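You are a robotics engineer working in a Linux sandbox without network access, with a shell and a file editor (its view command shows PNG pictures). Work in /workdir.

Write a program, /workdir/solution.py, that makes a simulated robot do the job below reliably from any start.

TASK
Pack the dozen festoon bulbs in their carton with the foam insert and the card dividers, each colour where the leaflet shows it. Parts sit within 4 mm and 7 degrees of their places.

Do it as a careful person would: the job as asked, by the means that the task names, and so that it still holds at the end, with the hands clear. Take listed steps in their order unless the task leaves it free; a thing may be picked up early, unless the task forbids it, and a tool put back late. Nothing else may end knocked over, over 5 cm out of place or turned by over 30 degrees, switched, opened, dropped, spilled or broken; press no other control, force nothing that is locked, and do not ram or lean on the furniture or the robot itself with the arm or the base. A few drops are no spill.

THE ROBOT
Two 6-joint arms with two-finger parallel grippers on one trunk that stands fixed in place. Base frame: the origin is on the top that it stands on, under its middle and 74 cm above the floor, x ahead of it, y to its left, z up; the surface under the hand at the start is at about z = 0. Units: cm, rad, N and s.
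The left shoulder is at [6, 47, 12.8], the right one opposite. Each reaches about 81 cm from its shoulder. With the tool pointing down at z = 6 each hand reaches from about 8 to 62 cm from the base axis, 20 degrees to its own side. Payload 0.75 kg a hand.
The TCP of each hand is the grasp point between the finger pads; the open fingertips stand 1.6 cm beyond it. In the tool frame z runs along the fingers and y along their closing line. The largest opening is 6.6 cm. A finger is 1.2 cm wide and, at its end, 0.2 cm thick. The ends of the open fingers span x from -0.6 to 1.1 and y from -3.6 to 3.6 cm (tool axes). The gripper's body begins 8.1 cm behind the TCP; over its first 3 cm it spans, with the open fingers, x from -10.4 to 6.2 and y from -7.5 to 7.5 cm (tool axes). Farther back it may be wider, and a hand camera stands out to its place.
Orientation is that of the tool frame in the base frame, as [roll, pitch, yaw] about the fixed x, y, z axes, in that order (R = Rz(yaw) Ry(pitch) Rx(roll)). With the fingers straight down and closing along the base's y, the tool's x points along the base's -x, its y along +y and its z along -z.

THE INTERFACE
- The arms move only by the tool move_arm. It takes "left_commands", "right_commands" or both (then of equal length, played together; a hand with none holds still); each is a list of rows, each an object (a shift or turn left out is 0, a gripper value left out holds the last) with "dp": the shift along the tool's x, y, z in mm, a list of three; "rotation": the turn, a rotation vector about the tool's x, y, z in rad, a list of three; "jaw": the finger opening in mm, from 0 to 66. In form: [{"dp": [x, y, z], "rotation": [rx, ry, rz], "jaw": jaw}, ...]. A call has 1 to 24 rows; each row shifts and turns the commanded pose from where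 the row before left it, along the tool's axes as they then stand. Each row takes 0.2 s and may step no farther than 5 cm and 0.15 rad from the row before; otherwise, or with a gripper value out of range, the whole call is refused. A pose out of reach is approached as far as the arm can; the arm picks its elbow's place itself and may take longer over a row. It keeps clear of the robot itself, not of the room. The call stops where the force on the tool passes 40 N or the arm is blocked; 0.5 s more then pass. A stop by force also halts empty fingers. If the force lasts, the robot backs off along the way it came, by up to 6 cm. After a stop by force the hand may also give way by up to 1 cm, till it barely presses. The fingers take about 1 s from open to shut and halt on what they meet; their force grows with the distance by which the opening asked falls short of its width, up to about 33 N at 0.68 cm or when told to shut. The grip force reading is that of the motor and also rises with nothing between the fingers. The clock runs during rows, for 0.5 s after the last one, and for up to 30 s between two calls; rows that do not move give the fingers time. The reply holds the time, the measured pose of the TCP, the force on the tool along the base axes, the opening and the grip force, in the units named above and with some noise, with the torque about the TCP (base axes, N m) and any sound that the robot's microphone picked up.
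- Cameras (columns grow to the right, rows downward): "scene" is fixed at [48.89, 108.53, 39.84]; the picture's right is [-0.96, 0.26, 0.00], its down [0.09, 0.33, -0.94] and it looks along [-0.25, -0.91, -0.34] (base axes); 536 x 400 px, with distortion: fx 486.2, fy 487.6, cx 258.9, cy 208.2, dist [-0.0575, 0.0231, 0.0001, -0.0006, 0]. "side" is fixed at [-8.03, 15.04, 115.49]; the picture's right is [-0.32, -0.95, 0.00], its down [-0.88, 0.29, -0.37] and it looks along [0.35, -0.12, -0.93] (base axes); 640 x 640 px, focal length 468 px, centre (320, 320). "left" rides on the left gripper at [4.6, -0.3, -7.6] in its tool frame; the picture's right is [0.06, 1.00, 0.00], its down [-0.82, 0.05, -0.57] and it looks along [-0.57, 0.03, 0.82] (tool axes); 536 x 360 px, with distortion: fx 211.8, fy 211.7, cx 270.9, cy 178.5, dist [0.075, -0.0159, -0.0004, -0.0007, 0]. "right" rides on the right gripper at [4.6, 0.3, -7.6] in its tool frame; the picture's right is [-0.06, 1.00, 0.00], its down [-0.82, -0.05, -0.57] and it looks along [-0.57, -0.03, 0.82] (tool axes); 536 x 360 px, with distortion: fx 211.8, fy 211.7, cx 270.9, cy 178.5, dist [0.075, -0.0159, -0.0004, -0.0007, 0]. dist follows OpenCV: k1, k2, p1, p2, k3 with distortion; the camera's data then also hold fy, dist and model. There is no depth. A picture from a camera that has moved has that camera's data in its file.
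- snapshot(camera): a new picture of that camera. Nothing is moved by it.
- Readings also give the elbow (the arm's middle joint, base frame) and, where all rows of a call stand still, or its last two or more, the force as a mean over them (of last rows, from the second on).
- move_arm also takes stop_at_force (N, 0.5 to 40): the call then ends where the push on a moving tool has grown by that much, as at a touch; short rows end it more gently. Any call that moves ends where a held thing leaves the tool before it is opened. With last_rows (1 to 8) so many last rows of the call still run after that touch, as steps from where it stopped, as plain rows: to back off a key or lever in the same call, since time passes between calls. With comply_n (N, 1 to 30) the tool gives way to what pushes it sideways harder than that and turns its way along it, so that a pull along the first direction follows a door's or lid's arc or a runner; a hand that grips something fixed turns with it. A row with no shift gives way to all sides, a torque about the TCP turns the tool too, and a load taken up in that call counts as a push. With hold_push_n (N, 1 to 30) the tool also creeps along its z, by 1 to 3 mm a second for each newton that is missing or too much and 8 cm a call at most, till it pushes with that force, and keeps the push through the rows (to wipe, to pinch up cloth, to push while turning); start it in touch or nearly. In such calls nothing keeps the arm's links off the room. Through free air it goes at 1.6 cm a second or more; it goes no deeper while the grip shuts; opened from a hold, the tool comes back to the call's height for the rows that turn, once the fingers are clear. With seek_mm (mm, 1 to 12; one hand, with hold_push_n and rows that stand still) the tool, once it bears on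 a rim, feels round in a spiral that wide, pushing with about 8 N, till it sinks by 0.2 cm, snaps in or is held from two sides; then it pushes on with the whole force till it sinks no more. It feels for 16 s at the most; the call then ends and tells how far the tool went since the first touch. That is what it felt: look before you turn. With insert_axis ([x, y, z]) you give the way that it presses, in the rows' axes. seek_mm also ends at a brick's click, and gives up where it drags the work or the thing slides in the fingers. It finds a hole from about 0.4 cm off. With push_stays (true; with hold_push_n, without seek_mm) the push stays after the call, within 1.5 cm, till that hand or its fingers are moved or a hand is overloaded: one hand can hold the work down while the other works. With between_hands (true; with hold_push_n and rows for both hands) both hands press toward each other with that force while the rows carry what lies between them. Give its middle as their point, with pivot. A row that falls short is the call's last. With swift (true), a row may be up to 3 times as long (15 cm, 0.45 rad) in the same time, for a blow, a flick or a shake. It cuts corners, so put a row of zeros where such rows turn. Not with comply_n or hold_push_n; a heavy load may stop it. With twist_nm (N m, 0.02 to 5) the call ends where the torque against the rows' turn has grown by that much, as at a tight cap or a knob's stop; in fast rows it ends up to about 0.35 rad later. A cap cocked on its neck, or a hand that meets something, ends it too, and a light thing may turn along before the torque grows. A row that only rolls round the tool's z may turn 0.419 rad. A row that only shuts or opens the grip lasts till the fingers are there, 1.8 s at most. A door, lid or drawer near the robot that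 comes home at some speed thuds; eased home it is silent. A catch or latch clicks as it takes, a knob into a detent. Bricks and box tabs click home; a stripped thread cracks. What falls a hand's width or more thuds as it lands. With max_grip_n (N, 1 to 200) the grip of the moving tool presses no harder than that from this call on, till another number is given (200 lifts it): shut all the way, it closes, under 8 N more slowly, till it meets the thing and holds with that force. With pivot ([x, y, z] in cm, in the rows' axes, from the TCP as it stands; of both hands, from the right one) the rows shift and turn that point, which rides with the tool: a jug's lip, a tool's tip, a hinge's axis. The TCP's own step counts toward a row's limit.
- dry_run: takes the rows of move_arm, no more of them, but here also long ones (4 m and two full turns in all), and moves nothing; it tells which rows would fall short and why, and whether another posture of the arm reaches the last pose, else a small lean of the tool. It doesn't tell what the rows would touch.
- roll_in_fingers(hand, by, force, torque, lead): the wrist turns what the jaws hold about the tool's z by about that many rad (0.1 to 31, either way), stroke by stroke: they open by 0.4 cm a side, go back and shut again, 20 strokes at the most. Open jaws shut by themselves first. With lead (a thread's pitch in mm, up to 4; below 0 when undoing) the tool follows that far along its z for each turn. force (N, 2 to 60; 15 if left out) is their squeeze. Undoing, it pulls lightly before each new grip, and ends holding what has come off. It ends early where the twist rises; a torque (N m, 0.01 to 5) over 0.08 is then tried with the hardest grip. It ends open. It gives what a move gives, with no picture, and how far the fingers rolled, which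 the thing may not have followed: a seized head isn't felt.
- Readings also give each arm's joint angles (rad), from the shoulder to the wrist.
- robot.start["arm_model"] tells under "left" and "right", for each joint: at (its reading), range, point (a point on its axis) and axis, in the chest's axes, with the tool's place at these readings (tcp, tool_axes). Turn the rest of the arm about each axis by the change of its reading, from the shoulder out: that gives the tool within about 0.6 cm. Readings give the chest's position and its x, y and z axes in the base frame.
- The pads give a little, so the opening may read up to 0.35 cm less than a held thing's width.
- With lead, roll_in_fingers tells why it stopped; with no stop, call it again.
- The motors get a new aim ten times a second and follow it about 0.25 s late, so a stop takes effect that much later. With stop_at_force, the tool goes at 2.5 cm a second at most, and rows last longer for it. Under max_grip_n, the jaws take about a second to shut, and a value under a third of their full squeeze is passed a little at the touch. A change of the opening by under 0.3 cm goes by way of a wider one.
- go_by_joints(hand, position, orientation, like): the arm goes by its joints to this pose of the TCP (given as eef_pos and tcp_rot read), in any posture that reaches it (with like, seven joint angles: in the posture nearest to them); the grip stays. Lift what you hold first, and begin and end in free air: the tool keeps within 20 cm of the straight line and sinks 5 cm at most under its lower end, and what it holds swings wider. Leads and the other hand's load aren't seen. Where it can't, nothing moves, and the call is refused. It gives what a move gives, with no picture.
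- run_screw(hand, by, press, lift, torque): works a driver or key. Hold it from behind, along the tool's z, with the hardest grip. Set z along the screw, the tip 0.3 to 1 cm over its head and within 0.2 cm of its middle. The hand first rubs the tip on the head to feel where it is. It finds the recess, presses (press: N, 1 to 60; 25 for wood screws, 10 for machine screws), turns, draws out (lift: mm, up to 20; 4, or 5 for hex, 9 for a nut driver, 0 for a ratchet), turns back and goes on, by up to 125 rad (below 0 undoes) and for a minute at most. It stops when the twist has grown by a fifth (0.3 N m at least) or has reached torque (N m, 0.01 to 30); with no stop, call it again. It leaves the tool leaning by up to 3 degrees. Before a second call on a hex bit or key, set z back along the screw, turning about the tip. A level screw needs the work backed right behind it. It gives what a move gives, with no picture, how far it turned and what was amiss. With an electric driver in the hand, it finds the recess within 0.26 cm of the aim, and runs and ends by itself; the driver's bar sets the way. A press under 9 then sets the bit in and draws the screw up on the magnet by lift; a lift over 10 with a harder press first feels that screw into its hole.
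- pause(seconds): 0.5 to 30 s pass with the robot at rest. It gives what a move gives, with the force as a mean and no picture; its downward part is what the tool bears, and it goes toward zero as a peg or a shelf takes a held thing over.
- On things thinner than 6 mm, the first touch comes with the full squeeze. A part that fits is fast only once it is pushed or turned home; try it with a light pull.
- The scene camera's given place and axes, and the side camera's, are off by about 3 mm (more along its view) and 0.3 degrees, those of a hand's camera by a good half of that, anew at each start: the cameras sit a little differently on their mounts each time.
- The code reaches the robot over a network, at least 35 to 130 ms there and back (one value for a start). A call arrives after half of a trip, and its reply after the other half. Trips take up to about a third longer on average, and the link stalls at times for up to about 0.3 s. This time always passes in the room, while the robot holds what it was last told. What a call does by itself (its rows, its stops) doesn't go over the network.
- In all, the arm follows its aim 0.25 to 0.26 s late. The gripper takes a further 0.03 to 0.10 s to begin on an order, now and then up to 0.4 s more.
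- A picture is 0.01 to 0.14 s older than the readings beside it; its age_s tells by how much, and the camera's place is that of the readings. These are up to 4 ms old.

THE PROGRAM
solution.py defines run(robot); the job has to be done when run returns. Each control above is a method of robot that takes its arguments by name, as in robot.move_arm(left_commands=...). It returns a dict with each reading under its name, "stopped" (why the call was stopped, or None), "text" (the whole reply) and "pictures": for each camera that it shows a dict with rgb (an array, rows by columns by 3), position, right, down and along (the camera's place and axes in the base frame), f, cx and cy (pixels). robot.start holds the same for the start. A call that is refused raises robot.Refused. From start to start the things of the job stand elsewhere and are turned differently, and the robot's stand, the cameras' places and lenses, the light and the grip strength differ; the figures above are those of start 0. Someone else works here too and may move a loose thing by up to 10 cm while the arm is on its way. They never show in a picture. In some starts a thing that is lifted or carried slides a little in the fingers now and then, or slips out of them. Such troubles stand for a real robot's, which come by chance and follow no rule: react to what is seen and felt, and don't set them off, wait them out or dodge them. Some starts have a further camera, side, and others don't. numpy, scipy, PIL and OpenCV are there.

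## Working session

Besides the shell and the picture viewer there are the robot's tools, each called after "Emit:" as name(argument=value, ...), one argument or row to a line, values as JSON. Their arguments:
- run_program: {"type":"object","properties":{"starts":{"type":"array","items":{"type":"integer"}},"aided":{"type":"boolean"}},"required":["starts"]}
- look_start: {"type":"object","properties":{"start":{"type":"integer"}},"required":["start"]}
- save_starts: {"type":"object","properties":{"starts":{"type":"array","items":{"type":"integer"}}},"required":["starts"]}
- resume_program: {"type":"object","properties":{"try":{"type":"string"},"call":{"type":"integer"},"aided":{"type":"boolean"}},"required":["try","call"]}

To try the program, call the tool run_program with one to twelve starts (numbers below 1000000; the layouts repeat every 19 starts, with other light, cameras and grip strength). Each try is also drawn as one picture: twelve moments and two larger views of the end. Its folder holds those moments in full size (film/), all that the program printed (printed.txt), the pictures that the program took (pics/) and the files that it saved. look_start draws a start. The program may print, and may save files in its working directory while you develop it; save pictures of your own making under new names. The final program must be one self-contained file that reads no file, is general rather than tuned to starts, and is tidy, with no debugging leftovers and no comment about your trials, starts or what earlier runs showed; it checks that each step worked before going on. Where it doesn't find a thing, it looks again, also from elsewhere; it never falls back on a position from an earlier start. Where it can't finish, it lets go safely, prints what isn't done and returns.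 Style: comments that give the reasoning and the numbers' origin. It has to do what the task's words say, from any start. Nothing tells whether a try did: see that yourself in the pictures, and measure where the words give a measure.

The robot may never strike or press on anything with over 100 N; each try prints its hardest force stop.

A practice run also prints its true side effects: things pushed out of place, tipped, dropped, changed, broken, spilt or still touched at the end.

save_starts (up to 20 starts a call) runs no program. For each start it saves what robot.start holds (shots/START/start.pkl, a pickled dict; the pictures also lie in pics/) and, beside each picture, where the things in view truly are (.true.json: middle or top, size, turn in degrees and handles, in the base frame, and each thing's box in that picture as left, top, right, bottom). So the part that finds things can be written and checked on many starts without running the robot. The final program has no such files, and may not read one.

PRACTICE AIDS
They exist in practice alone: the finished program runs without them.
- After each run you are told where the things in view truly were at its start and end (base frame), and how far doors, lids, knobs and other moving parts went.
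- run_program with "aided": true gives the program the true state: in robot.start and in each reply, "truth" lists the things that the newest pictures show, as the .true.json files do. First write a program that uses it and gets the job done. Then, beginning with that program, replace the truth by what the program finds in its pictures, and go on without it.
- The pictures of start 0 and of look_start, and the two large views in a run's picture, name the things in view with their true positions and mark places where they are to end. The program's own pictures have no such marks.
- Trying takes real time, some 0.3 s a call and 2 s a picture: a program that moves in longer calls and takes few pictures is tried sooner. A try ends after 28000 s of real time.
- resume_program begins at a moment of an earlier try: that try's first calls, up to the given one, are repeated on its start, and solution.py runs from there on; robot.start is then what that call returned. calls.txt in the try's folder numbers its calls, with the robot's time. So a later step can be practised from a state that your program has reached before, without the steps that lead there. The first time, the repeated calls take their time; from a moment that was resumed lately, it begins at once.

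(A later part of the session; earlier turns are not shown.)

```bash
cd /workdir; cat src/70_job.py
```

```text
# ---------------------------------------------------------------------------
# The job, in the leaflet's order
# ---------------------------------------------------------------------------

FOAM_TOP = FLOOR + FOAM[2]
DIVIDER_TOP = FOAM_TOP + SHORT[2]
AJAR, CARD_DEPTH = 1.6, 2.0  # the opening that fits between racked dividers, and how deep one is gripped
# Ways to hold a bulb: how far from the globe's centre, its thickness there, the opening that goes round
# it, and how far (as a sine) the neck may point towards a pad. The last two are for one that lies awkwardly.
Hold = namedtuple("Hold", "along thickness opening slant")
SNUG, BY_CAP, WIDE = Hold(0, 2 * GLOBE, 5.5, 0.55), Hold(4, 2.6, 3.5, 0.2), Hold(0, 2 * GLOBE, OPEN, 0.8)
LOOSE = 4.75  # the opening that just lets go of a globe
BERTH = 11  # the controller keeps the open hand 4 cm off the arm's base, whose radius is 7


def card_grip(top, lean):
    return grip_at(top, tool_axes(0, lean), CARD_DEPTH)


# The grips for passing a short divider on. So leant apart, the hands' camera housings keep 4 cm between them.
END_FOR_END = frame(axes=rot(Z * np.pi))
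GIVING, TAKING = card_grip(SHORT * Z - 7.8 * X, 1.0), END_FOR_END @ card_grip(SHORT * Z, 0.55)


def globe_grip(centre, heading, lean, roll):
    """A shallow grip: the pads spread towards their roots, so a globe that slides goes deeper."""
    return grip_at(centre, tool_axes(heading, lean) @ rot(X * roll), 0.7)


def leeway(arm, pose, hold):
    """How far a grip may be moved away from the arm's base. Where both fingers are equally far
    from it, their edges can pinch the globe well beside its middle."""
    even = hold is SNUG and abs(unit(arm.outward(pose[:3, 3])) @ pose[:3, 1]) < 0.08
    return 2.8 if even else (hold.opening - hold.thickness) / 2 - 0.25


class Job(Hands):
    def __init__(self, robot):
        super().__init__(robot)
        self.tried = []  # the tool's poses at which bulbs were to be gripped

    def overview(self, heading):
        """Pictures of the carton and the rack from all cameras, with the hands turned inwards by about the heading."""
        for arm in self.arms:
            side = np.sign(arm.shoulder[1])
            options = itertools.product(-side * np.array([heading, heading + 0.3]), (0.55, 0.4, 0.7, 0.25), (38, 33))
            self.look_at(arm, apply(self.bench.pose(), 9 * side * Y), options)
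        return [self.picture(name) for name in self.fixed + ["left", "right"]]

    def find_bench(self):
        """Find the carton with its rack, tray and leaflet, and calibrate both arms on them."""
        views = [self.picture(name, self.robot.start) for name in self.fixed + ["left", "right"]]
        self.spot_bench(views)
        fresh = self.belief.mean.copy(), self.belief.cov.copy()

        def trial(order):
            for view in order:
                if view.camera.parent:
                    self.spot_hand(view)
                self.fit([view], self.landmarks())
            return min(self.fit([view], self.landmarks()).get(self.carton, 0) for view in order if view.camera.parent)

        for heading in (0.9, 0.5, 1.3):
            views = self.overview(heading)
            self.spot_bench(views)
            if self.best_of(functools.partial(trial, order) for order in (views, views[::-1])) > 0.55:
                self.spot_leaflet(views)
                return True
            self.belief.mean, self.belief.cov = (array.copy() for array in fresh)
        raise Trouble("the carton was not found")

    def find_chart(self):
        """Read the colours off the leaflet until two views agree, since a bulb may stand before it."""
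        arm, readings = self.right, []
        options = [(heading, lean, way) for way in (27, 33) for lean in (0.3, 0.1, 0.5) for heading in (0.7, 0.2, 1.1)]
        for pose in self.viewpoints(arm, apply(self.leaflet.pose(), CHART), options):
            self.travel(arm, pose)
            view = self.picture(arm.name)
            self.fit([view], self.landmarks())
            self.spot_bulbs(view)
            chart = self.read_chart(view)
            if chart in readings:
                return chart
            if chart:
                readings.append(chart)
            else:
                self.spot_leaflet([view] + [self.picture(name) for name in self.fixed + ["left"]])
        raise Trouble("the leaflet could not be read")

    def choose(self, arm, part, grips, goals, opening):
        """The first of the grips (in the part's frame), and a goal for it, that the arm can make."""
        gap = self.clearance(arm, (part, arm.other))
        for room, grip, goal in itertools.product((0.5, 0.05), grips, goals):
            poses = [raised(pose, height) @ grip for pose in (part.pose(), goal) for height in (0, CARRY - pose[2, 3])]
            if self.workable(arm, gap, poses, opening) > room:
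                return grip, goal, poses
        return None

    # The foam

    def find_foam(self):
        arm, bench = self.left, self.bench.pose()
        views = [self.picture(name) for name in self.fixed]
        for search in (None, [5, 48, 0], [-5, 60, 0], [20, 40, 0]):
            self.spot_foam(views)
            target = self.foam.pose()[:3, 3] if search is None else apply(bench, search)
            options = itertools.product((0, -0.6, 0.6), (0.1, 0.3, -0.2, 0.5), [30 if search is None else 38])
            self.look_at(arm, target, options)
            view = self.picture(arm.name)
            for evidence in (views, [view]):
                self.spot_foam(evidence)
                if self.fit([view], self.landmarks()).get(self.foam, 0) > 0.75:
                    return
            views = [self.picture(name) for name in self.fixed]
        self.forget(self.foam)
        raise Trouble("the foam insert was not found")

    def pack_foam(self):
        arm, foam = self.left, self.foam
        if not arm.held:
            if foam not in self.things:
                self.find_foam()
            grips = [grip_at([a * PITCH, b * PITCH, FOAM[2]], tool_axes(heading), 1.1)
                     for b in (0, -1, 1) for a in (0, -1, 1) for heading in (-np.pi / 2, np.pi / 2)]
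            goals = [self.carton.pose() @ frame(FLOOR * Z, rot(Z * turn)) for turn in (-np.pi / 2, np.pi / 2)]
            plan = self.choose(arm, foam, grips, goals, 4.8)
            if not plan:
                raise Trouble("the foam insert is out of reach")
            self.site.put(self.carton, plan[1], FIXED)
            self.watch(arm, 1.3, plan[2])
            self.take(arm, foam, plan[0], 5.5, 1.1, flat(0.1, 0.01))
        # It has only 0.19 cm of play to each wall. So it goes in tilted: one corner enters well
        # inside, then moves out to its two walls, which leaves nearly twice the play for the rest.
        a, b, _ = np.sign(apply(inv(self.site.pose()), arm.shoulder))
        corner, tilt, rim = np.array([a, b, 0, 0, 0, 0]), np.array([0, 0, 0, -0.07 * b, 0.052 * a, 0]), RIM - FLOOR
        self.travel(arm, self.aim(arm, rim + 2.2, tilt - 0.3 * corner))
        self.track(arm)
        self.hold(arm, rim + 0.65, 0.2, tilt - 0.3 * corner)
        self.track(arm)
        self.hold(arm, rim + 0.55, 0.12, tilt + 0.08 * corner)
        through = self.sink(arm, self.aim(arm, rim - 0.7, tilt + 0.1 * corner)) and self.sink(arm, self.aim(arm, rim - 2))
        self.track(arm)
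        if not through or self.proud(foam) > rim - 0.8:
            raise Trouble("the foam insert caught on the carton's rim")
        if self.sink(arm, self.aim(arm, 0.6)):
            self.track(arm)
            self.hold(arm, 0.5, 0.1)
            self.sink(arm, self.aim(arm, 0))
        self.let_go(arm, 4.8)
        self.check_seat(foam, [flat(0.12, 0.008), [0.15, 0.15, 0.8, 0.06, 0.06, 0.01]], 0.4)
        return True

    # The dividers

    def slot(self, index):
        """Where a divider belongs: two long ones in the foam's grooves, three short ones across them."""
        middle = self.carton.pose() @ frame((inv(self.carton.pose()) @ self.foam.pose())[:3, 3] * X)
        if index < 2:
            return middle @ frame([(0.5 - index) * PITCH, 0, FOAM_TOP - GROOVE_DEPTH], rot(-Z * np.pi / 2))
        return middle @ frame([0, (index - 3) * PITCH, FOAM_TOP])

    def find_card(self, index):
        """Look for a divider that has left the fingers, in and round its slots in the rack and the carton."""
        card, views = self.cards[index], self.overview(0.9)[-2:]
        self.things.append(card)
        for pose in (self.rack.pose() @ frame([0, RACK_Y[index], RACK_FLOOR]), self.slot(index)):
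            card.put(self.bench, pose, FIXED)
            if self.refit(views, card, [[0.2, 0.05, 0.05, 0.03, 0.005, 0.005], [0.8, 0.5, 0.8, 0.3, 0.08, 0.05]]) > 0.55:
                return
        self.forget(card)
        raise Trouble(f"the {card.name} was not found")

    def take_card(self, index):
        """Take a divider with a hand that also reaches its slot. Failing that, the left hand takes
        it by one end, to hold it out over the carton for the right one."""
        card, long = self.cards[index], index < 2
        if card not in self.things:
            self.find_card(index)
        # The fingers go between the slots, where there is room for them in the carton.
        tops = [[-a * PITCH, 0, LONG[2]] for a in (0.5, 1.5)] if long else [SHORT * Z]
        grips = [card_grip(top, lean) for top in tops for lean in (0.3, 0.45, 0.55)]
        ways = [(arm, grips, self.carton, self.slot(index)) for arm in self.arms]
        if not long:
            held_out = self.carton.pose() @ frame([-3, 2, CARRY + 1], rot(-Z * np.pi / 2))
            ways.append((self.left, [GIVING], self.bench, held_out))
        for arm, grips, ground, goal in ways:
            plan = self.choose(arm, card, grips, [goal], AJAR)
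            if plan:
                self.site.put(ground, goal, FIXED)
                self.watch(arm, 0.8 if long or ground is self.bench else 1.3, plan[2])
                self.take(arm, card, plan[0], AJAR, CARD_DEPTH, [0.05, 0.03, 0, 0.01, 0, 0])
                return
        raise Trouble(f"the {card.name} is out of reach")

    def hand_over(self, index):
        card, arm = self.cards[index], self.right
        if card is self.left.held:
            self.travel(self.left, self.aim(self.left, 0))
            self.track(self.left)
            self.take(arm, card, TAKING, AJAR + 0.6, CARD_DEPTH, [0.05, 0.03, 0.03, 0, 0.01, 0.01])
        self.site.put(self.carton, self.slot(index) @ END_FOR_END, FIXED)
        arm.gripped_at = self.aim(arm, 0)  # if it has to be left somewhere, then there and not in the air
        self.watch(arm, 1.3, [arm.pose(), arm.gripped_at])

    def pack_card(self, index):
        card = self.cards[index]
        if card.parent not in self.arms:
            self.take_card(index)
        if self.site.parent is self.bench:
            self.hand_over(index)
        arm = card.parent
        seat = (inv(self.carton.pose()) @ self.site.pose())[2, 3]
        mouth = (FOAM_TOP if index < 2 else DIVIDER_TOP) - seat
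        # Askew by 0.25 rad, its ends pass the rim with 0.45 cm or more to spare, instead of 0.19.
        askew = max(([0, 0, 0, 0, 0, turn] for turn in (-0.25, 0.25)), key=lambda twist: arm.solve(self.aim(arm, 0, twist))[2])
        self.travel(arm, self.aim(arm, CARRY - seat, askew))
        self.track(arm)
        self.hold(arm, RIM + 0.6 - seat, 0.2, askew)
        if not self.sink(arm, self.aim(arm, max(mouth + 0.65, RIM - 2 - seat), askew)):
            raise Trouble(f"the {card.name} caught on the carton's rim")
        self.hold(arm, mouth + 0.65, 0.2)
        self.track(arm)
        self.hold(arm, mouth + 0.35, 0.1)
        self.sink(arm, self.aim(arm, 0))
        self.track(arm)
        if self.proud(card) > 0.6 * mouth:
            raise Trouble(f"the {card.name} did not enter its slot")
        self.let_go(arm, AJAR)
        for part in [self.foam] + self.cards[:index]:  # they may have been pushed about within their play
            self.belief.doubt(part.slot, [0.04, 0.04, 0, 0, 0, 0.002])
        self.check_seat(card, [[0.12, 0.08, 0.02, 0.02, 0.001, 0.006], [0.2, 0.2, 0.8, 0.05, 0.06, 0.01]], 0.45)
        return True

    # The bulbs

    def survey(self, wanted):
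        """Look round with the right hand until loose bulbs of all these colours are known."""
        arm, bench = self.right, self.bench.pose()

        def missing():
            return Counter(wanted) - Counter(bulb.shape.colour for bulb in self.loose_bulbs())

        def covered(camera):
            return self.sees(view, unseen, 2, camera) & (norm(unseen - camera[:3, 3], axis=1) < 37)

        if not missing():
            return
        self.travel(self.left, self.left.pose(None, self.left.home))
        unseen = apply(bench, np.mgrid[-36:WALL_AHEAD:3, WALL_RIGHT + 3:28:3, 4:5].reshape(3, -1).T)
        unseen = np.r_[unseen, unseen]  # each place gets two chances
        gap = self.clearance(arm)
        poses = [bench @ frame([x, y, 22], tool_axes(heading, lean)) for x, y, heading, lean in itertools.product(
            range(-24, 25, 8), range(-44, 9, 13), (-0.8, 0, 1.57), (0, 0.35))]
        poses = [pose for pose in poses if self.workable(arm, gap, [pose], OPEN) > 3]
        for _ in range(16):
            view = self.picture(arm.name)
            self.fit([view], self.landmarks())
            self.spot_bulbs(view)
            if not missing():
                return
            seen = np.flatnonzero(covered(view.camera.pose()))
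            unseen = np.delete(unseen, seen[np.unique(unseen[seen], axis=0, return_index=True)[1]], axis=0)
            self.travel(arm, poses.pop(np.argmax([covered(pose @ arm.mount).sum() for pose in poses])))

    def strain(self, arm, pose):
        """A small penalty for a twisted wrist, in cm of room."""
        return abs(arm.solve(pose)) @ [0, 0, 0, 0.15, 0, 0.05]

    def bulb_grips(self, arm, bulb, tilts, hold):
        """Poses that grip the bulb, for all headings and these leans and rolls, each with its merit."""
        gap, place = self.clearance(arm, (bulb, arm.other)), bulb.pose() @ frame(-hold.along * Z)
        out = unit(arm.outward(place[:3, 3]))
        for heading, (lean, roll) in itertools.product(np.arctan2(out[1], out[0]) + np.arange(24) * np.pi / 12, tilts):
            pose = globe_grip(place[:3, 3], heading, lean, roll)
            cap = -place[:3, 2] @ pose[:3, :3]
            # The pads stay off the neck, and the bulb's other end does not point up into the hand.
            if abs(cap[1]) > hold.slant or (cap[2] if hold.along else -cap[2]) > 0.3:
                continue
            lacking, tries = max(BERTH - arm.berth(pose), 0), sum(norm(pose - tried) < 0.7 for tried in self.tried)
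            if lacking < leeway(arm, pose, hold) and tries < 3:
                room = self.workable(arm, gap, [frame(lacking * out) @ pose], hold.opening)
                # Leant by 0.35 rad to the bulb, the hand's camera sees the cap past the globe.
                flaws = self.strain(arm, pose) + abs(cap[0] - 0.35) + 2 * abs(cap[1]) + 2 * lacking + tries
                if room > 0.15:
                    yield min(room, 1.2) - flaws, bulb, pose

    def permitted(self, arm, bulb, pose, hold):
        """The pose, moved away from the arm's base as far as the controller demands, or None if the
        way there and back is not free."""
        gap, out = self.clearance(arm, (bulb, arm.other)), unit(arm.outward(pose[:3, 3]))
        shifts = np.arange(0, leeway(arm, pose, hold) + 0.1, 0.1)
        spare = 0.1 if shifts[-1] > 1 else 0.4  # a pinch cannot afford more

        def accepted(shift):
            stops = stops_round(arm, frame((shift - spare) * out) @ pose)
            return min(map(arm.berth, stops)) > BERTH + 4 or arm.accepts(stops)

        for shift in shifts[0 if accepted(0) else bisect.bisect(shifts, False, 1, key=accepted):][:1]:
            stops = stops_round(arm, frame(shift * out) @ pose)
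            if self.workable(arm, gap, stops, hold.opening, 0.75) > 0.15:
                return stops[2]
        return None

    def in_cell(self, cell):
        place = apply(self.foam.pose(), cell)
        return [bulb for bulb in self.loose_bulbs() if norm((bulb.pose()[:3, 3] - place)[:2]) < PITCH / 2]

    def turned_for_cell(self, arm, grip, cell, margin=1.0):
        """The bulb's pose in its cell, or None, and how far above that the fingers have to let go.
        They fit beside it only along a diagonal, and only until the cap is about 1 cm in its hole.
        The hole's play lets it tip by 0.05 rad, which takes a finger 0.3 cm away from a high wall."""
        gap, options = self.clearance(arm, (*self.in_cell(cell), self.foam, arm.other)), [(np.inf, None, np.inf)]
        for diagonal, tip in itertools.product(np.arange(1, 8, 2) * np.pi / 4, (0, -0.05, 0.05)):
            axes = rot(Z * diagonal) @ rot(Y * tip) @ rot(-Z * np.arctan2(grip[1, 1], grip[0, 1]))
            goal = self.foam.pose() @ frame(cell, axes) @ frame(STEM * Z)
            for height in (3.3, 2.2, 2.0, 1.9, 1.8, 1.7, 1.6):
                if self.workable(arm, gap, [raised(goal, height) @ grip], LOOSE, margin) < 0.5 * margin - 0.4:
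                    break
                if height < FOAM[2]:
                    options.append((height + 3 * abs(tip) + self.strain(arm, goal @ grip), goal, height))
        return min(options, key=lambda option: option[0])[1:]

    def turned_for_table(self, arm, bulb, grip, tilt):
        """A pose, standing or lying, in which the bulb can be left where the right hand reaches it well, or None."""
        gap, bench = self.clearance(arm, (bulb, arm.other)), self.bench.pose()
        spots = apply(bench, np.mgrid[-24:WALL_AHEAD - 8:3, WALL_RIGHT + 10:10:3, 1:2].reshape(3, -1).T)
        free = np.min([thing.shape.distance(apply(inv(thing.pose()), spots))
                       for thing in self.things if thing not in (self.bench, bulb)], axis=0) - (4.5 if tilt == 0 else 6.5)
        to_wall = apply(inv(bench), spots)[:, 1] - WALL_RIGHT
        merit = np.minimum(free, 4.5) + 0.2 * np.minimum(to_wall, 25) - 0.2 * abs(norm(self.right.outward(spots), axis=1) - 38)
        axes = bulb.pose()[:3, :3]
        axes = rot(unit(np.cross(Z, axes[:, 2])) * (tilt - angle_between(Z, axes[:, 2]))) @ axes
        for spot in spots[free > 0][np.argsort(-merit[free > 0])][:90:2]:
            goals = [frame(np.r_[spot[:2], GLOBE if tilt else STEM], rot(Z * turn) @ axes) for turn in np.arange(12) * np.pi / 6]
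            # A lying bulb is easiest to stand up if its cap points away from the shoulder.
            for goal in sorted(goals, key=lambda goal: self.strain(arm, goal @ grip) + goal[:3, 2] @ unit(self.right.outward(spot))):
                if (self.workable(arm, gap, [raised(goal, height) @ grip for height in (2, CARRY)], OPEN) > 1.9
                        and arm.allows(arm.solve(goal @ grip)) and arm.berth(goal @ grip) > BERTH + 3):
                    return goal
        return None

    def take_bulb(self, bulbs, cell=None):
        """Take the handiest of these bulbs. One that lies, or that cannot be gripped as the cell needs
        it, is bound for a free place on the table first: standing if that can be done, else lying."""
        plain = list(itertools.product((0.2, 0.35, 0.5, 0.65), [0]))
        rolled = list(itertools.product((-0.2, 0.05, 0.2, 0.35, 0.5, 0.65, 0.8), (0, -0.1, 0.1, -0.2, 0.2)))
        any_way = list(itertools.product(0.15 * np.arange(-6, 7), 0.15 * np.arange(-3, 4)))
        standing = [bulb for bulb in bulbs if bulb.pose()[2, 2] > 0.97]

        def plans(arm, bulbs, tilts, hold=SNUG):
            grips = sorted((grip for bulb in bulbs for grip in self.bulb_grips(arm, bulb, tilts, hold)), key=lambda grip: -grip[0])
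            poses = ((bulb, self.permitted(arm, bulb, pose, hold)) for _, bulb, pose in grips[:60])
            return ((bulb, inv(bulb.pose()) @ pose) for bulb, pose in poses if pose is not None)

        def options():
            arm = self.right
            for tilts, drop, margin in ((plain, 1.75, 1), (rolled, 1.95, 1), (rolled, 2.25, 0.8)) if cell else ():
                tilts = [tilt for tilt in tilts if self.turned_for_cell(arm, globe_grip(0 * Z, 0, *tilt), cell, margin)[1] < drop]
                for bulb, grip in plans(arm, standing, tilts):
                    yield arm, bulb, SNUG, grip, self.foam, self.turned_for_cell(arm, grip, cell, margin)[0]
            for (tilt, hold), arm in itertools.product([(0, SNUG), (LYING, SNUG), (LYING, BY_CAP), (LYING, WIDE)], self.arms[::-1]):
                for bulb, grip in itertools.islice(plans(arm, set(bulbs) - set(standing) if tilt else bulbs, any_way, hold), 12):
                    yield arm, bulb, hold, grip, self.bench, self.turned_for_table(arm, bulb, grip, tilt)

        for arm, bulb, hold, grip, ground, goal in options():
            if goal is not None:
                bulb.shape.thickness = hold.thickness
                self.site.put(ground, goal, FIXED)
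                self.tried.append(bulb.pose() @ grip)
                self.watch(arm, 1.0, [raised(pose, height) @ grip for pose in (bulb.pose(), goal) for height in (0, 10)])
                self.take(arm, bulb, grip, hold.opening, 3.0, [0.3] * 3 + ([0] * 3 if bulb in standing else [0.02, 0.02, 0.1]))
                return arm
        for bulb in bulbs:  # so that they are looked for again
            self.forget(bulb)
        raise Trouble(f"the {bulbs[0].name} is out of reach")

    def set_down(self, arm):
        bulb, tilts = arm.held, (0, LYING) if self.site.pose()[2, 2] > 0.9 else (LYING,)
        goals = (self.turned_for_table(arm, bulb, inv(bulb.pose()) @ arm.pose(), tilt) for tilt in tilts)
        goal = next((goal for goal in goals if goal is not None), None)
        if goal is None:
            self.put_back(arm)
            return
        self.site.put(self.bench, goal, FIXED)
        self.travel(arm, self.aim(arm, CARRY))
        self.hold(arm, 1.5, 0.3)
        if self.track(arm) < 0.15:  # else it has turned between the pads, and needs a new plan
            self.hold(arm, 0.6, 0.2)
            self.sink(arm, self.aim(arm, -0.1))
            self.let_go(arm, bulb.shape.thickness + 1)

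    def check_bulb(self, bulb, cell):
        """Whether it is home. If not, it counts as loose, wherever it is seen."""
        self.site.put(self.foam, self.foam.pose() @ frame(cell + STEM * Z), FIXED)
        try:
            self.check_seat(bulb, [[0.2, 0.2, 0.1, 0, 0, 0], [0.5, 0.5, 1.5, 0, 0, 0]], 0.7)
        except Trouble as trouble:
            print(f"Looking again: {trouble}.")
            self.forget(bulb)
            self.spot_bulbs(self.picture(self.right.name))
            return False
        bulb.put(self.carton, bulb.pose(), FIXED)
        return True

    def pack_bulb(self, colours, cell):
        """Put a bulb of the first of the colours that are still wanted into this cell."""
        arm = next((arm for arm in self.arms if arm.held), None)
        if not arm:
            for bulb in self.in_cell(cell):  # it slipped in, or was not seen to be home
                self.look_at(self.right, bulb.pose()[:3, 3], itertools.product((0.9, 0.3, 1.5), (0, 0.2, 0.4, 0.6), [19]))
                if bulb.shape.colour == colours[0] and self.check_bulb(bulb, cell):
                    return True
            strays = [bulb for bulb in self.loose_bulbs() if self.in_carton(bulb.pose()[:3, 3])]
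            if not strays:
                self.survey(colours)
            bulbs = strays[:1] or [bulb for bulb in self.loose_bulbs() if bulb.shape.colour == colours[0]]
            if not bulbs:
                raise Trouble(f"no {COLOURS[colours[0]]} bulb was found")
            arm = self.take_bulb(bulbs, cell if bulbs[0].shape.colour == colours[0] else None)
        bulb = arm.held
        plans = (self.turned_for_cell(arm, inv(bulb.pose()) @ arm.pose(), cell, margin) for margin in (1, 0.6))
        goal, height = next((plan for plan in plans if plan[0] is not None), (None, None))
        if goal is None or self.site.parent is self.bench:
            self.set_down(arm)
            return False
        self.site.put(self.foam, goal, FIXED)
        self.travel(arm, arm.leant(self.aim(arm, CARRY - FLOOR)))
        # If it has turned between the pads, the plan is made anew.
        if self.track(arm) > 0.06:
            return False
        self.hold(arm, FOAM[2] + 0.7, 0.25)
        if self.track(arm) > 0.15:
            return False
        self.hold(arm, FOAM[2] + 0.3, 0.08)
        self.sink(arm, self.aim(arm, height))
        self.track(arm, turns=False)  # the cap is out of sight now
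        if self.proud(bulb) > max(FOAM[2] - 0.2, height + 0.3):
            raise Trouble(f"the {bulb.name} did not enter its hole")
        self.let_go(arm, LOOSE)  # it slides down the rest of the hole
        return self.check_bulb(bulb, cell)

    def globe_offsets(self, bulbs):
        """How far each packed globe is from its hole's axis, seen from above: x + iy in the carton's axes."""
        def places():
            return np.array([(inv(self.carton.pose()) @ bulb.pose())[:2, 3] for bulb in bulbs]) @ [1, 1j]

        arm, unseen, cells = self.right, set(bulbs), places() / PITCH
        holes = PITCH * (np.round(cells - 0.5j) + 0.5j)
        for bulb, hole in zip(bulbs, holes):
            bulb.put(self.carton, self.carton.pose() @ frame([hole.real, hole.imag, FLOOR + STEM]), flat(0.4, 0))
        self.travel(self.left, self.left.pose(None, self.left.home))
        for side in (-1, 1):
            options = itertools.product((0.9, 1.2), (0.1, 0.25, 0.4, 0.55), (22, 19))
            self.look_at(arm, apply(self.carton.pose(), [0, 4 * side, STEM]), options)
            view = self.picture(arm.name)
            self.refit([view], self.carton, [flat(0.1, 0.005)])
            unseen -= {bulb for bulb in bulbs if self.fit([view], [bulb]).get(bulb, 0) >= FOUND}
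        if unseen:
            raise Trouble(f"a {unseen.pop().name} is not to be seen in its cell")
        # What they have in common is the foam's shift and turn, as far as its play allows.
        offsets = places() - holes
        offsets -= np.median([offsets.real, offsets.imag], axis=1).clip(-0.15, 0.15) @ [1, 1j]
        return offsets - 1j * holes * np.median((offsets / holes).imag).clip(-0.012, 0.012)

    def straighten_bulbs(self):
        """A bulb can come to rest against its hole's edge, leaning by 7 to 10 degrees. Its globe is then
        0.5 cm or more off, an upright one's at most 0.2. A fingertip on its top draws it upright."""
        arm, bulbs = self.right, [bulb for bulb in self.bulbs if bulb.parent is self.carton]
        off, bulb = max(zip(self.globe_offsets(bulbs), bulbs), key=lambda pair: abs(pair[0]))
        if abs(off) < 0.35:
            return True
        top = bulb.pose()[:3, 3] + GLOBE * Z
        out = arm.outward(top)
        axes = arm.leant(frame(top + 7 * Z, tool_axes(np.arctan2(out[1], out[0]), 0.2)))[:3, :3]
        touch = frame(top, axes) @ frame([-PAD_X - 0.5, 0, -TIP_Z])  # with the fingertips' lower edge
        self.travel(arm, raised(touch, 4))
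        self.fit([self.picture(arm.name)], self.landmarks(*bulbs))
        arm.jaws(0)
        arm.steer(raised(touch, 0.5), fingertips(0), 0.12)
        self.sink(arm, raised(touch, -0.3))
        # It rocks on its cap's tip, 7.8 cm below the top; the globe is 4.3 cm above the hole's middle.
        way = -7.8 / 4.3 * self.carton.pose()[:3, :2] @ [off.real, off.imag]
        arm.slide(frame(way) @ raised(touch, -0.3), 0.3, free=False)
        self.rise(arm)
        return False

    def steps(self, chart):
        """What there is to pack, each with the method that does it and its details."""
        yield "the foam insert", self.pack_foam
        for index, card in enumerate(self.cards):
            yield f"a {card.name}", self.pack_card, index
        for index, (row, column) in enumerate(itertools.product((1, 0, -1), (1.5, 0.5, -0.5, -1.5))):
            side = np.sign((inv(self.bench.pose()) @ self.foam.pose())[1, 0])  # the foam may lie either way round
            yield f"a {COLOURS[chart[index]]} bulb", self.pack_bulb, chart[index:], [side * column * PITCH, -side * row * PITCH, 0]

    def park(self):
        for arm in self.arms:
            self.travel(arm, arm.pose(None, arm.home))
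        return True


def run(robot):
    job, undone = Job(robot), []
    chart = job.persist(job.find_bench, tries=2) and job.persist(job.find_chart, tries=3)
    for what, *step in job.steps(chart) if chart else ():
        # A missing bulb does not hold up the others, but nothing goes in on top of a missing foam or divider.
        if undone and "bulb" not in undone[0] or not job.persist(*step):
            undone.append(what)
    if chart and not undone and not job.persist(job.straighten_bulbs, tries=10):
        print("Not all bulbs are seen to stand upright.")
    if not job.persist(job.park, tries=3):
        print("The hands could not be taken clear.")
    if not chart:
        print("Nothing is packed.")
    else:
        print(f"Not packed: {', '.join(undone)}." if undone else "The carton is packed.")
```

```bash
cd /workdir; cat src/60_hands.py src/55_ways.py; cat dev/state.py dev/hook.py dev/lib1.py
```

```text
# ---------------------------------------------------------------------------
# Taking a part, lowering it into its place and letting go
# ---------------------------------------------------------------------------

CARRY = RIM + 2  # the height of a carried part's lowest point


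def grip_at(point, axes, reach):
    """The tool's pose when this point lies between the pads, `reach` behind the fingertips."""
    return frame(point, axes) @ frame([-PAD_X, 0, reach - TIP_Z])


def backed(pose, way):
    return pose @ frame(-way * Z)


def stops_round(arm, pose):
    """Where the hand stops as it comes down to grip at this pose, and as it lifts."""
    return [arm.leant(stop) for stop in (backed(pose, 10), backed(pose, 4), pose, raised(pose, 4), raised(pose, CARRY))]


def fingertips(opening):
    return np.array([[PAD_X, side * opening / 2, TIP_Z] for side in (-1, 1)])


class Hands(Scene):
    def __init__(self, robot):
        super().__init__(robot)
        self.site = Thing(self.belief, "site")  # where the held part is to end

    def workable(self, arm, gap, poses, opening, margin=1.0):
        """The least gap at these poses; below 0 also if one is out of reach."""
        least = np.inf
        for joints in map(arm.solve, poses):
            least = min(least, gap(joints, opening) if arm.allows(joints, margin) else -9)
            if least < -0.5:
                break
        return least

    def watch(self, worker, heading, poses):
        """Put the idle hand where its camera looks into the carton, clear of the other hand's poses.
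        A hand's own camera sees a card only edge on, and a bulb nearly from above."""
        arm, stops = worker.other, [worker.solve(pose) for pose in poses]
        headings = np.sign(worker.shoulder[1]) * (heading + np.array([0, 0.2, -0.2, 0.4, 0.7]))
        options = [(heading, lean, way) for way in (34, 39, 46) for heading in headings for lean in (0.85, 0.7)]
        pose = next(self.viewpoints(arm, apply(self.bench.pose(), 7 * Z), options, stops), arm.pose(None, arm.home))
        if norm(arm.miss(pose, [0 * Z, 9 * X])) > 2:
            self.travel(arm, pose)

    def take(self, arm, part, grip, opening, depth, doubts):
        """Grip a part, whose near side lies `depth` behind the fingertips, and lift it.
        It is looked at again at each stop, as someone may move it; the doubts are in the room's axes."""
        handed = part is arm.other.held
        self.travel(arm, stops_round(arm, part.pose() @ grip)[0])
        for way in (depth + 0.8, 0, 0):
            view = self.picture(arm.name)
            if way and part in self.bulbs:
                self.spot_bulbs(view)
            share = part in self.things and self.refit([view], part, [doubts], frame(axes=part.pose()[:3, :3].T))
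            if share < (0.7 if part is self.foam else FOUND) and not handed:
                self.forget(part)
                raise Trouble(f"the {part.name} is not where it was")
            pose = part.pose() @ grip
            if way and self.workable(arm, self.clearance(arm, [part]), stops_round(arm, pose), opening, 0.5) < -0.3:
                raise Trouble(f"there is no room to grip the {part.name}")
            with contextlib.suppress(OutOfReach):
                arm.steer(arm.leant(backed(pose, way)), fingertips(opening), 0.2 if way else 0.11)
            if norm(arm.miss(arm.leant(backed(pose, way)), fingertips(opening)), axis=1).max() > 0.6:
                raise Trouble(f"the fingers did not get round the {part.name}")
            if way:
                arm.jaws(opening)
        # Glass and foam are held firmly enough by well under the full 33 N.
        arm.jaws(0, 14 if part in self.bulbs else 20)
        if handed and not arm.grips(part):
            raise Trouble(f"the {arm.name} hand missed the {part.name}")
        part.put(arm, part.pose(), FIXED)
        arm.held, arm.gripped_at = part, arm.pose()
        if handed:
            arm.other.held = None
            arm.other.jaws(opening)
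            arm.other.slide(backed(arm.other.pose(), 7))
        self.check_hold(arm)
        self.refit([self.picture(arm.name)], part, [[0.07, 0.1, 0.07, 0.02, 0.005, 0.015]], inv(part.pose()) @ arm.pose())
        self.rise(arm)
        self.check_hold(arm)

    def check_hold(self, arm):
        part = arm.held
        if not arm.grips(part):
            arm.held = None
            self.forget(part)
            raise Trouble(f"the {part.name} is not between the fingers")

    def rise(self, arm):
        """Straight up, slowly at first, until the fingers and what they hold are above the carton.
        An empty hand goes 3 cm farther, to see what it has let go."""
        balls = np.r_[arm.balls(arm.joints)[13:], arm.load(arm.joints)]
        start, way = arm.pose(), CARRY + (0.3 if arm.held else 3.3) - (balls[:, 2] - balls[:, 3]).min()
        for height, pace in ((min(way - 1, 4), 1), (way, 1.8)):
            if height > 1:
                arm.slide(arm.leant(raised(start, height)), pace, free=height == way)

    def track(self, arm, turns=True):
        """Look at the held part, which may have slid between the pads. Tells how far it has turned."""
        self.check_hold(arm)
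        part, before = arm.held, arm.held.pose()
        views, slid = [self.picture(hand.name) for hand in (arm, arm.other)], [0.4, 0.02, 0.6, 0.02, 0.1, 0.02]

        def refit(*doubts):
            pads = inv(part.pose()) @ arm.pose() @ frame([PAD_X, 0, 0.6])
            return self.refit(views, part, np.array(doubts) * [1, 1, 1, turns, turns, turns], pads)

        def swung(angle):
            self.belief.mean[part.slot][3:] = angle * arm.pose()[:3, 1] @ part.pose()[:3, :3]
            # Points count here, not shares: a neck that is turned out of sight misses none.
            return (refit(slid) > FOUND) * part.met / 200

        if refit([0.02, 0.01, 0.02, 0.003, 0.004, 0.003], slid) < 0.5 and turns and part in self.bulbs:
            part.put(arm, part.pose(), FIXED)  # a globe can swing farther than edges are followed
            self.best_of(functools.partial(swung, angle) for angle in (0, -0.4, 0.4, -0.8, 0.8, -1.2, 1.2))
            part.put(arm, part.pose(), FIXED)
        return angle_between(before[:3, 2], part.pose()[:3, 2])

    def aim(self, arm, height, twist=FIXED):
        """The tool's pose that holds the part at this height above its site, moved by the twist."""
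        return raised(self.site.pose() @ small_move(twist), height) @ inv(arm.held.pose()) @ arm.pose()

    def hold(self, arm, height, tolerance, twist=FIXED):
        feet = apply(inv(arm.pose()) @ arm.held.pose(), arm.held.shape.feet)
        arm.steer(self.aim(arm, height, twist), feet, tolerance)

    def sink(self, arm, pose):
        """Go down in short steps, and stop where the hand stays 0.7 cm behind: it then presses
        with about 15 N. Tells whether it got there."""
        start = arm.pose()
        change = six_of(inv(start) @ pose)
        count = int(norm(change[:3]) / 0.55) + 1
        for share in np.arange(1, count + 1) / count:
            step = start @ small_move(share * change)
            arm.slide(step, free=False)
            if arm.pose()[2, 3] - step[2, 3] > 0.7:
                arm.slide(raised(arm.pose(), -0.1), free=False)
                return False
        return True

    def proud(self, part):
        """By how much the part's highest foot is above its site."""
        return apply(inv(self.site.pose()) @ part.pose(), part.shape.feet)[:, 2].max() - part.shape.feet[0][2]

    def let_go(self, arm, opening):
        part, arm.held = arm.held, None
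        part.put(self.bench, self.site.pose(), FIXED)
        arm.jaws(opening)
        self.rise(arm)
        arm.jaws(OPEN)
        self.belief.doubt(self.carton.slot, [0.03, 0.03, 0, 0, 0, 0.002])  # its nest has some play

    def check_seat(self, part, doubts, play):
        """Look whether the part is on its site; from then on it counts as part of the carton."""
        part.put(self.bench, self.site.pose(), FIXED)
        if self.refit([self.picture(arm.name) for arm in self.arms], part, doubts) < FOUND:
            self.forget(part)
            raise Trouble(f"the {part.name} is not to be seen in its place")
        off = inv(self.site.pose()) @ part.pose()
        if self.proud(part) > 0.35 or norm(off[:2, 3]) > play or norm(six_of(off)[3:]) > 0.1:
            raise Trouble(f"the {part.name} is not home")
        part.hang_on(self.carton)

    def put_back(self, arm):
        """Leave the held part where it was taken."""
        part = arm.held
        self.travel(arm, arm.leant(raised(arm.gripped_at, CARRY)))
        arm.steer(arm.leant(raised(arm.gripped_at, 4.5)), fingertips(0), 0.15)
        self.sink(arm, arm.gripped_at)
        self.site.put(self.bench, arm.gripped_at @ part.on_parent(), FIXED)
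        self.let_go(arm, part.shape.thickness + 0.6)
        self.forget(part)

    def recover(self, unload=False):
        """After a step that failed, bring both hands into free air, with or without what they hold."""
        for arm in self.arms:
            if arm.held:
                arm.send([STILL] * 5)  # empty fingers need a second to shut
                with contextlib.suppress(Trouble):
                    self.check_hold(arm)
            if not arm.held and arm.opening < OPEN - 0.5:
                arm.jaws(arm.opening + 0.5)
            with contextlib.suppress(OutOfReach):  # the next way is planned from wherever it got
                self.rise(arm)
            if arm.held and unload:
                self.put_back(arm)
            if not arm.held and arm.opening < OPEN - 0.2:
                arm.jaws(OPEN)

    def persist(self, step, *details, tries=15):
        """Repeat a step until it gives a result. Every fifth try begins with a new grip."""
        for count in range(tries):
            try:
                self.recover(unload=count % 5 == 0)
                result = step(*details)
                if result:
                    return result
            except (Trouble, self.robot.Refused, ValueError, cv2.error) as trouble:  # the last two: nothing to fit on
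                print(f"Trying again: {trouble}.")
        return None

    # Room to move

    def clearance(self, arm, spare=(), stops=(), floor=-np.inf):
        """A function that gives, for joints and an opening, the least gap between the arm, with
        what it holds, and everything but the spared things. The other arm counts where it is and
        at its coming stops."""
        others = [(thing.shape, inv(thing.pose())) for thing in self.things if thing not in (*spare, arm.held)]
        partner = np.vstack([arm.other.balls(joints) for joints in (arm.other.joints, *stops)])

        def gap(joints, opening=None):
            balls = np.r_[arm.balls(joints, opening), arm.load(joints)]
            room = np.min([shape.distance(apply(back, balls[:, :3])) for shape, back in others], axis=0) - balls[:, 3]
            # The upper arm strays only a third as far from its way as the hand does.
            gaps = [3 * room[:5].min(), room[5:].min(), (balls[:, 2] - balls[:, 3]).min() - floor]
            pairs = [(balls[13:], balls[:5])] + [(balls, partner)] * (arm.other not in spare)
            return min(gaps + [(cdist(a[:, :3], b[:, :3]) - a[:, 3:] - b[:, 3]).min() - 1.5 for a, b in pairs])

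        return gap

    def travel(self, arm, pose):
        """Take the tool to a pose by the shortest way that keeps clear of everything, and above
        the bulbs' height, since someone may have moved one."""
        gap, ends = self.clearance(arm, floor=STEM + GLOBE), [arm.joints, arm.solve(pose)]
        if self.clearance(arm)(ends[1]) < 0 or not arm.allows(ends[1], 0.3):
            raise Trouble(f"the {arm.name} arm has no room where it is to go")
        tight = [(arm.pose(None, joints)[:3, 3], gap(joints)) for joints in ends]
        nodes = list(ends)
        for joints, pull, height in itertools.product(np.linspace(*ends, 5), (0, 0.4, 1), (0, 5, 11, 18)):
            drawn_in = joints + pull * (arm.home - joints) * [0, 1, 1, 1, 1, 0]
            nodes += [arm.inverse(raised(arm.forward(drawn_in)[0], height))]
        nodes += [np.r_[swing[0], arm.home[1:5], joints[5]] for joints in ends for swing in (joints, arm.home)]
        nodes = np.array(ends + [joints for joints in nodes[2:] if arm.allows(joints)])

        @functools.lru_cache(None)
        def free(a, b):
            # 2.5 cm of room, except close to an end that has less.
            for joints in np.linspace(nodes[a], nodes[b], int(abs(nodes[b] - nodes[a]).max() / 0.03) + 3)[1:]:
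                place = arm.pose(None, joints)[:3, 3]
                if gap(joints) < min(2.5, *(least - 0.3 + 0.2 * norm(place - end) for end, least in tight)):
                    return False
            return True

        lengths = cdist(nodes, nodes, w=[1, 1, 1, 0.3, 0.3, 0.1]) + 0.1
        while True:
            previous, route = dijkstra(lengths, indices=0, return_predecessors=True)[1], [1]
            if previous[1] < 0:
                raise Trouble(f"the {arm.name} arm finds no free way")
            while route[0]:
                route.insert(0, previous[route[0]])
            blocked = next((leg for leg in zip(route, route[1:]) if not free(*leg)), None)
            if not blocked:
                break
            lengths[blocked] = np.inf
        for node in route[1:]:
            arm.swing(nodes[node])

    def viewpoints(self, arm, target, options, stops=()):
        """The free poses from which the hand's camera sees the target past its fingers.
        An option is a heading, a lean and a distance."""
        gap = self.clearance(arm, stops=stops, floor=STEM + GLOBE)
        for heading, lean, distance in options:
            axes = tool_axes(heading, lean)
            pose = frame(target - axes @ (arm.mount[:3, 3] + distance * rot(-0.22 * Y) @ Z), axes)
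            joints = arm.solve(pose)
            if arm.allows(joints) and gap(joints) > 3:
                yield pose

    def look_at(self, arm, target, options):
        """Go to the first of these viewpoints that is free, if there is one."""
        for pose in itertools.islice(self.viewpoints(arm, target, options), 1):
            self.travel(arm, pose)


import pickle as _pk, zlib as _zl
def _fixed_things(J): return [J.left,J.right,J.left.camera,J.right.camera,J.left.fingers,J.right.fingers,J.feet,J.bench,J.carton,J.tray,J.rack,*J.cards,J.leaflet,J.foam,J.site,*[J.cameras[n] for n in J.fixed]]
def dump_state(J):
    A=_fixed_things(J)+J.bulbs;ix=lambda t:None if t is None else A.index(t);k=np.flatnonzero(np.diag(J.belief.cov))
    return _zl.compress(_pk.dumps(dict(mean=J.belief.mean,k=k,cov=J.belief.cov[np.ix_(k,k)],things=[ix(t) for t in J.things],
      arms=[(a.joints,a.aim,a.friction,a.opening,ix(a.held)) for a in J.arms],all=[(ix(t.parent),t.base,t.slot,getattr(t.shape,'colour',None)) for t in A[2:]])))
def load_state(J,z):
    d=_pk.loads(_zl.decompress(z));A=_fixed_things(J)
    for p,b,s,c in d['all'][len(A)-2:]: A.append(Thing(J.belief,COLOURS[c]+' bulb',BulbShape(c)));A[-1].seen_from=25
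    for t,(p,b,s,c) in zip(A[2:],d['all']): t.parent,t.base,t.slot=None if p is None else A[p],b,s
    for a,(q,aim,bias,w,h) in zip(J.arms,d['arms']): a.joints,a.aim,a.friction,a.opening,a.held=q,aim,(bias if bias.ndim==1 else a.FRICTION),w,None if h is None else A[h]
    J.things=[A[k] for k in d['things']];J.belief.mean=d['mean'];J.belief.cov=np.zeros((len(d['mean']),)*2);J.belief.cov[np.ix_(d['k'],d['k'])]=d['cov']


# ===== DEV HOOK (not in the final program) =====
import time as _time, traceback as _tb, pickle as _pk, os as _os
np.set_printoptions(precision=2,suppress=True,linewidth=200)
_L=open('log.txt','w',buffering=1);_N=[0];_LAST={};_T0=_time.time()
def log(*a): print(_N[0],' '.join(' '.join(map(str,a)).split()).replace('[ ','['),file=_L)
def _draw(view,shapes,poses,sc=2):
    im=cv2.resize(view.rgb[:,:,::-1].clip(0,255).astype('u1'),None,fx=sc,fy=sc,interpolation=cv2.INTER_CUBIC)
    for k,s in enumerate(shapes):
        if not len(s.edges): continue
        P,px,n,look,ol=visible_edges(view,shapes,poses,k,5)
        if not len(P): continue
        w,su=edge_candidates(view,px,n,look,ol,6);m=(su*np.exp(-.5*(w/.7)**2)).max(1)
        for p,a in zip(px,m): cv2.circle(im,tuple((((p+.5)*sc-.5)*16).astype(int).tolist()),20,(0,255,0) if a>.12 else (255,0,255),-1,cv2.LINE_AA,4)
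    return im
_align=align
def align(sights,poses_at,mean,cov):
    r=_align(sights,poses_at,mean,cov);_LAST.setdefault('a',(sights,poses_at(r[0])));return r
def _six(T):
    s=six_of(T);s[3:]=Rotation.from_matrix(T[:3,:3]).as_euler('xyz',degrees=True);return s
_fit=Scene.fit
def _s6(T): return ' '.join('%.2f'%x for x in _six(T)[:3])+' / '+' '.join('%.1f'%x for x in _six(T)[3:])
def _f(self,views,things,*a,**k):
    _LAST.pop('a',None);rel=lambda t:inv(self.bench.pose())@t.pose()
    watch=[m.held for m in self.arms if m.held]or[x for x in [views[0].camera.parent] if x]+[t for t in things if hasattr(t.shape,'colour')][:1];b=[rel(x) for x in watch]
    if _LAST.get('n')!=_N[0]: _LAST['n']=_N[0];open(f'st{_N[0]}.z','wb').write(dump_state(self))
    r=_LAST['share']=_fit(self,views,things,*a,**k)
    log('FIT','+'.join(v.camera.name[:2] for v in views),' '.join(f'{t.name[:2]}{100*r[t]:.0f}' for t in self.things if t in r),*[f'| {x.name[:5]} {_s6(rel(x))} d{rel(x)[:3,3]-p[:3,3]} {np.degrees(norm(six_of(inv(p)@rel(x))[3:])):.1f}' for x,p in zip(watch,b)])
    if 'a' in _LAST:
        for (v,shp),p in zip(*_LAST['a']): cv2.imwrite(f'o{_N[0]:04d}_{v.camera.name}.jpg',_draw(v,shp,p),[1,85])
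    return r
Scene.fit=_f
def _trace(cls,name):
    f=getattr(cls,name)
    def g(self,*a,**k):
        log('>',name,*[x.name if hasattr(x,'name') else x for x in a if hasattr(x,'name') or isinstance(x,(int,float,str))],'t=%.0f'%(_time.time()-_T0))
        try:
            r=f(self,*a,**k)
            if name=='sink' and not r: log('BLOCKED')
            if name=='check_seat': log('SEAT',a[0].name,_s6(inv(self.site.pose())@a[0].pose()))
            return r
        except Trouble as e: log('TROUBLE in',name,e);raise
    setattr(cls,name,g)
for _n in [n for n in [*vars(Job),*vars(Hands)] if n[0]!='_' and n not in('strain','slot','proud','aim','workable','check_hold','bulb_grips','permitted','in_cell','turned_for_table','turned_for_cell','steps','persist','track') and callable(getattr(Job,n))]+['travel']: _trace(Job,_n)
_track=Job.track
def _t(self,arm,*a,**k):
    p=arm.held;b=inv(arm.pose())@p.pose();r=_track(self,arm,*a,**k);d=inv(arm.pose())@p.pose()@inv(b)
    log('TRACK' if norm(d[:3,3])<.25 and norm(six_of(d)[3:])<.04 else 'SLID',p.name,'%.2f'%_LAST['share'].get(p,0),_s6(d),'proud %.2f'%self.proud(p));return r
Job.track=_t
_steer=Arm.steer
def _s(self,pose,points,*a,**k):
    n=_N[0];r=_steer(self,pose,np.array(points),*a,**k);m=self.miss(pose,points);log('steer',_N[0]-n,'miss',m.mean(0),'max %.2f'%norm(m,axis=1).max(),'F',self.force);return r
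Arm.steer=_s
_follow=Arm.follow
def _fo(self,path,*a,**k):
    _follow(self,path,*a,**k);log('  mv',self.name,len(path),'dq',(path[-1]-self.joints)*1e3,'dp',self.forward(path[-1])[0][:3,3]-self.forward(self.joints)[0][:3,3],'F',self.force,'w',self.opening)
Arm.follow=_fo
class _Robot:
    def __init__(s,r): s.r=r;s.start=r.start;s.Refused=r.Refused;s.rec=[]
    def __getattr__(s,n):
        def f(**k):
            r=getattr(s.r,n)(**k);_N[0]+=1;s.rec.append((n,k,{a:b for a,b in r.items() if a!='pictures'}))
            ex=[l for l in r['text'].split('\n') if not l.startswith(('left','right','chest','clock','hardest','stops so'))] if n!='snapshot' else []
            if ex or r.get('stopped'): log('!!',r.get('stopped'),ex)
            if n=='move_arm' and any('jaw' in x for h in('left','right') for x in k.get(h+'_commands',[])): log('jaw',[(r[h+'_gripper_width'],r[h+'_gripper_force']) for h in('left','right') if h+'_commands' in k])
            return r
        return f
_init=Scene.__init__
def _i(self,robot): _LAST['job']=self;_init(self,robot)
Scene.__init__=_i
_run=run
NOSIDE=1
def run(robot):
    R=_Robot(robot)
    if NOSIDE: R.start=dict(R.start,pictures={k:v for k,v in R.start['pictures'].items() if k!='side'})
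    _pk.dump(dict(R.start),open('start.pkl','wb'))
    try: _run(R)
    except Exception: print(_tb.format_exc()[-900:]);log(_tb.format_exc())
    j=_LAST['job']
    for t in j.things: log('END',t.name,_six(inv(j.bench.pose())@t.pose()))
    log('bench',_six(j.bench.pose()));_pk.dump(R.rec,open('rec.pkl','wb'));print('calls',_N[0],'real %.0f s'%(_time.time()-_T0))
STEPS=6
_steps=Job.steps
Job.steps=lambda self,chart:itertools.islice(_steps(self,chart),STEPS)
import sys,time;sys.path.insert(0,'/workdir/dev')
from g import *
from m import montage
import glob as _g
open('/tmp/all.py','w').write(_s:=''.join(open(f).read() for f in sorted(_g.glob('/workdir/src/*.py'))));exec(compile(_s,'/tmp/all.py','exec'))
np.set_printoptions(precision=3,suppress=True,linewidth=170)
def draw(view,shapes,poses,sc=2):
    im=cv2.resize(view.rgb[:,:,::-1].clip(0,255).astype('u1'),None,fx=sc,fy=sc,interpolation=cv2.INTER_CUBIC)
    for k,s in enumerate(shapes):
        if not len(s.edges): continue
        P,px,n,look,ol=visible_edges(view,shapes,poses,k,5)
        if not len(P): continue
        w,su=edge_candidates(view,px,n,look,ol,6);m=(su*np.exp(-.5*(w/.7)**2)).max(1)
        for p,a in zip(px,m): cv2.circle(im,tuple((((p+.5)*sc-.5)*16).astype(int).tolist()),14,(0,255,0) if a>.12 else (255,0,255),-1,cv2.LINE_AA,4)
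    cv2.drawContours(im,[(c*sc).astype('i4') for c in cv2.findContours(view.free,1,1)[0]],-1,(255,128,0),1)
    return im
IMS=[]
_align=align
def align(sights,poses_at,mean,cov):
    r=_align(sights,poses_at,mean,cov)
    if DRAW:
        for (v,shp),p in zip(sights,poses_at(r[0])): IMS.append(draw(v,shp,p,DRAW))
    return r
DRAW=0
class Fake:
    class Refused(Exception): pass
    def __init__(s,i): s.start=start(i)
def sh(d): return ' '.join(f'{t.name[:2]}{v:.2f}' for t,v in d.items())
exec(open('/workdir/dev/state.py').read())
def at(run,n):
    """the job just before the fit at call n of a run, and the views taken for it"""
    d=glob.glob(f'/workdir/runs/{run}')[0];R=Fake(0);R.start=pickle.load(open(d+'/start.pkl','rb'));J=Job(R);load_state(J,open(f'{d}/st{n}.z','rb').read());V=[]
    rec=pickle.load(open(d+'/rec.pkl','rb'));fs=sorted((f for f in glob.glob(d+'/pics/*.png') if '/000_' not in f),key=lambda f:int(f.split('/')[-1].split('_')[0]))
    pics=dict(zip([k+1 for k,r in enumerate(rec) if r[0]=='snapshot'],fs))
    while n in pics:
        name=pics[n].split('_')[-1][:-4];V.insert(0,J.picture(name,{'pictures':{name:loadpic(pics[n])}}));n-=1
    return J,V
```

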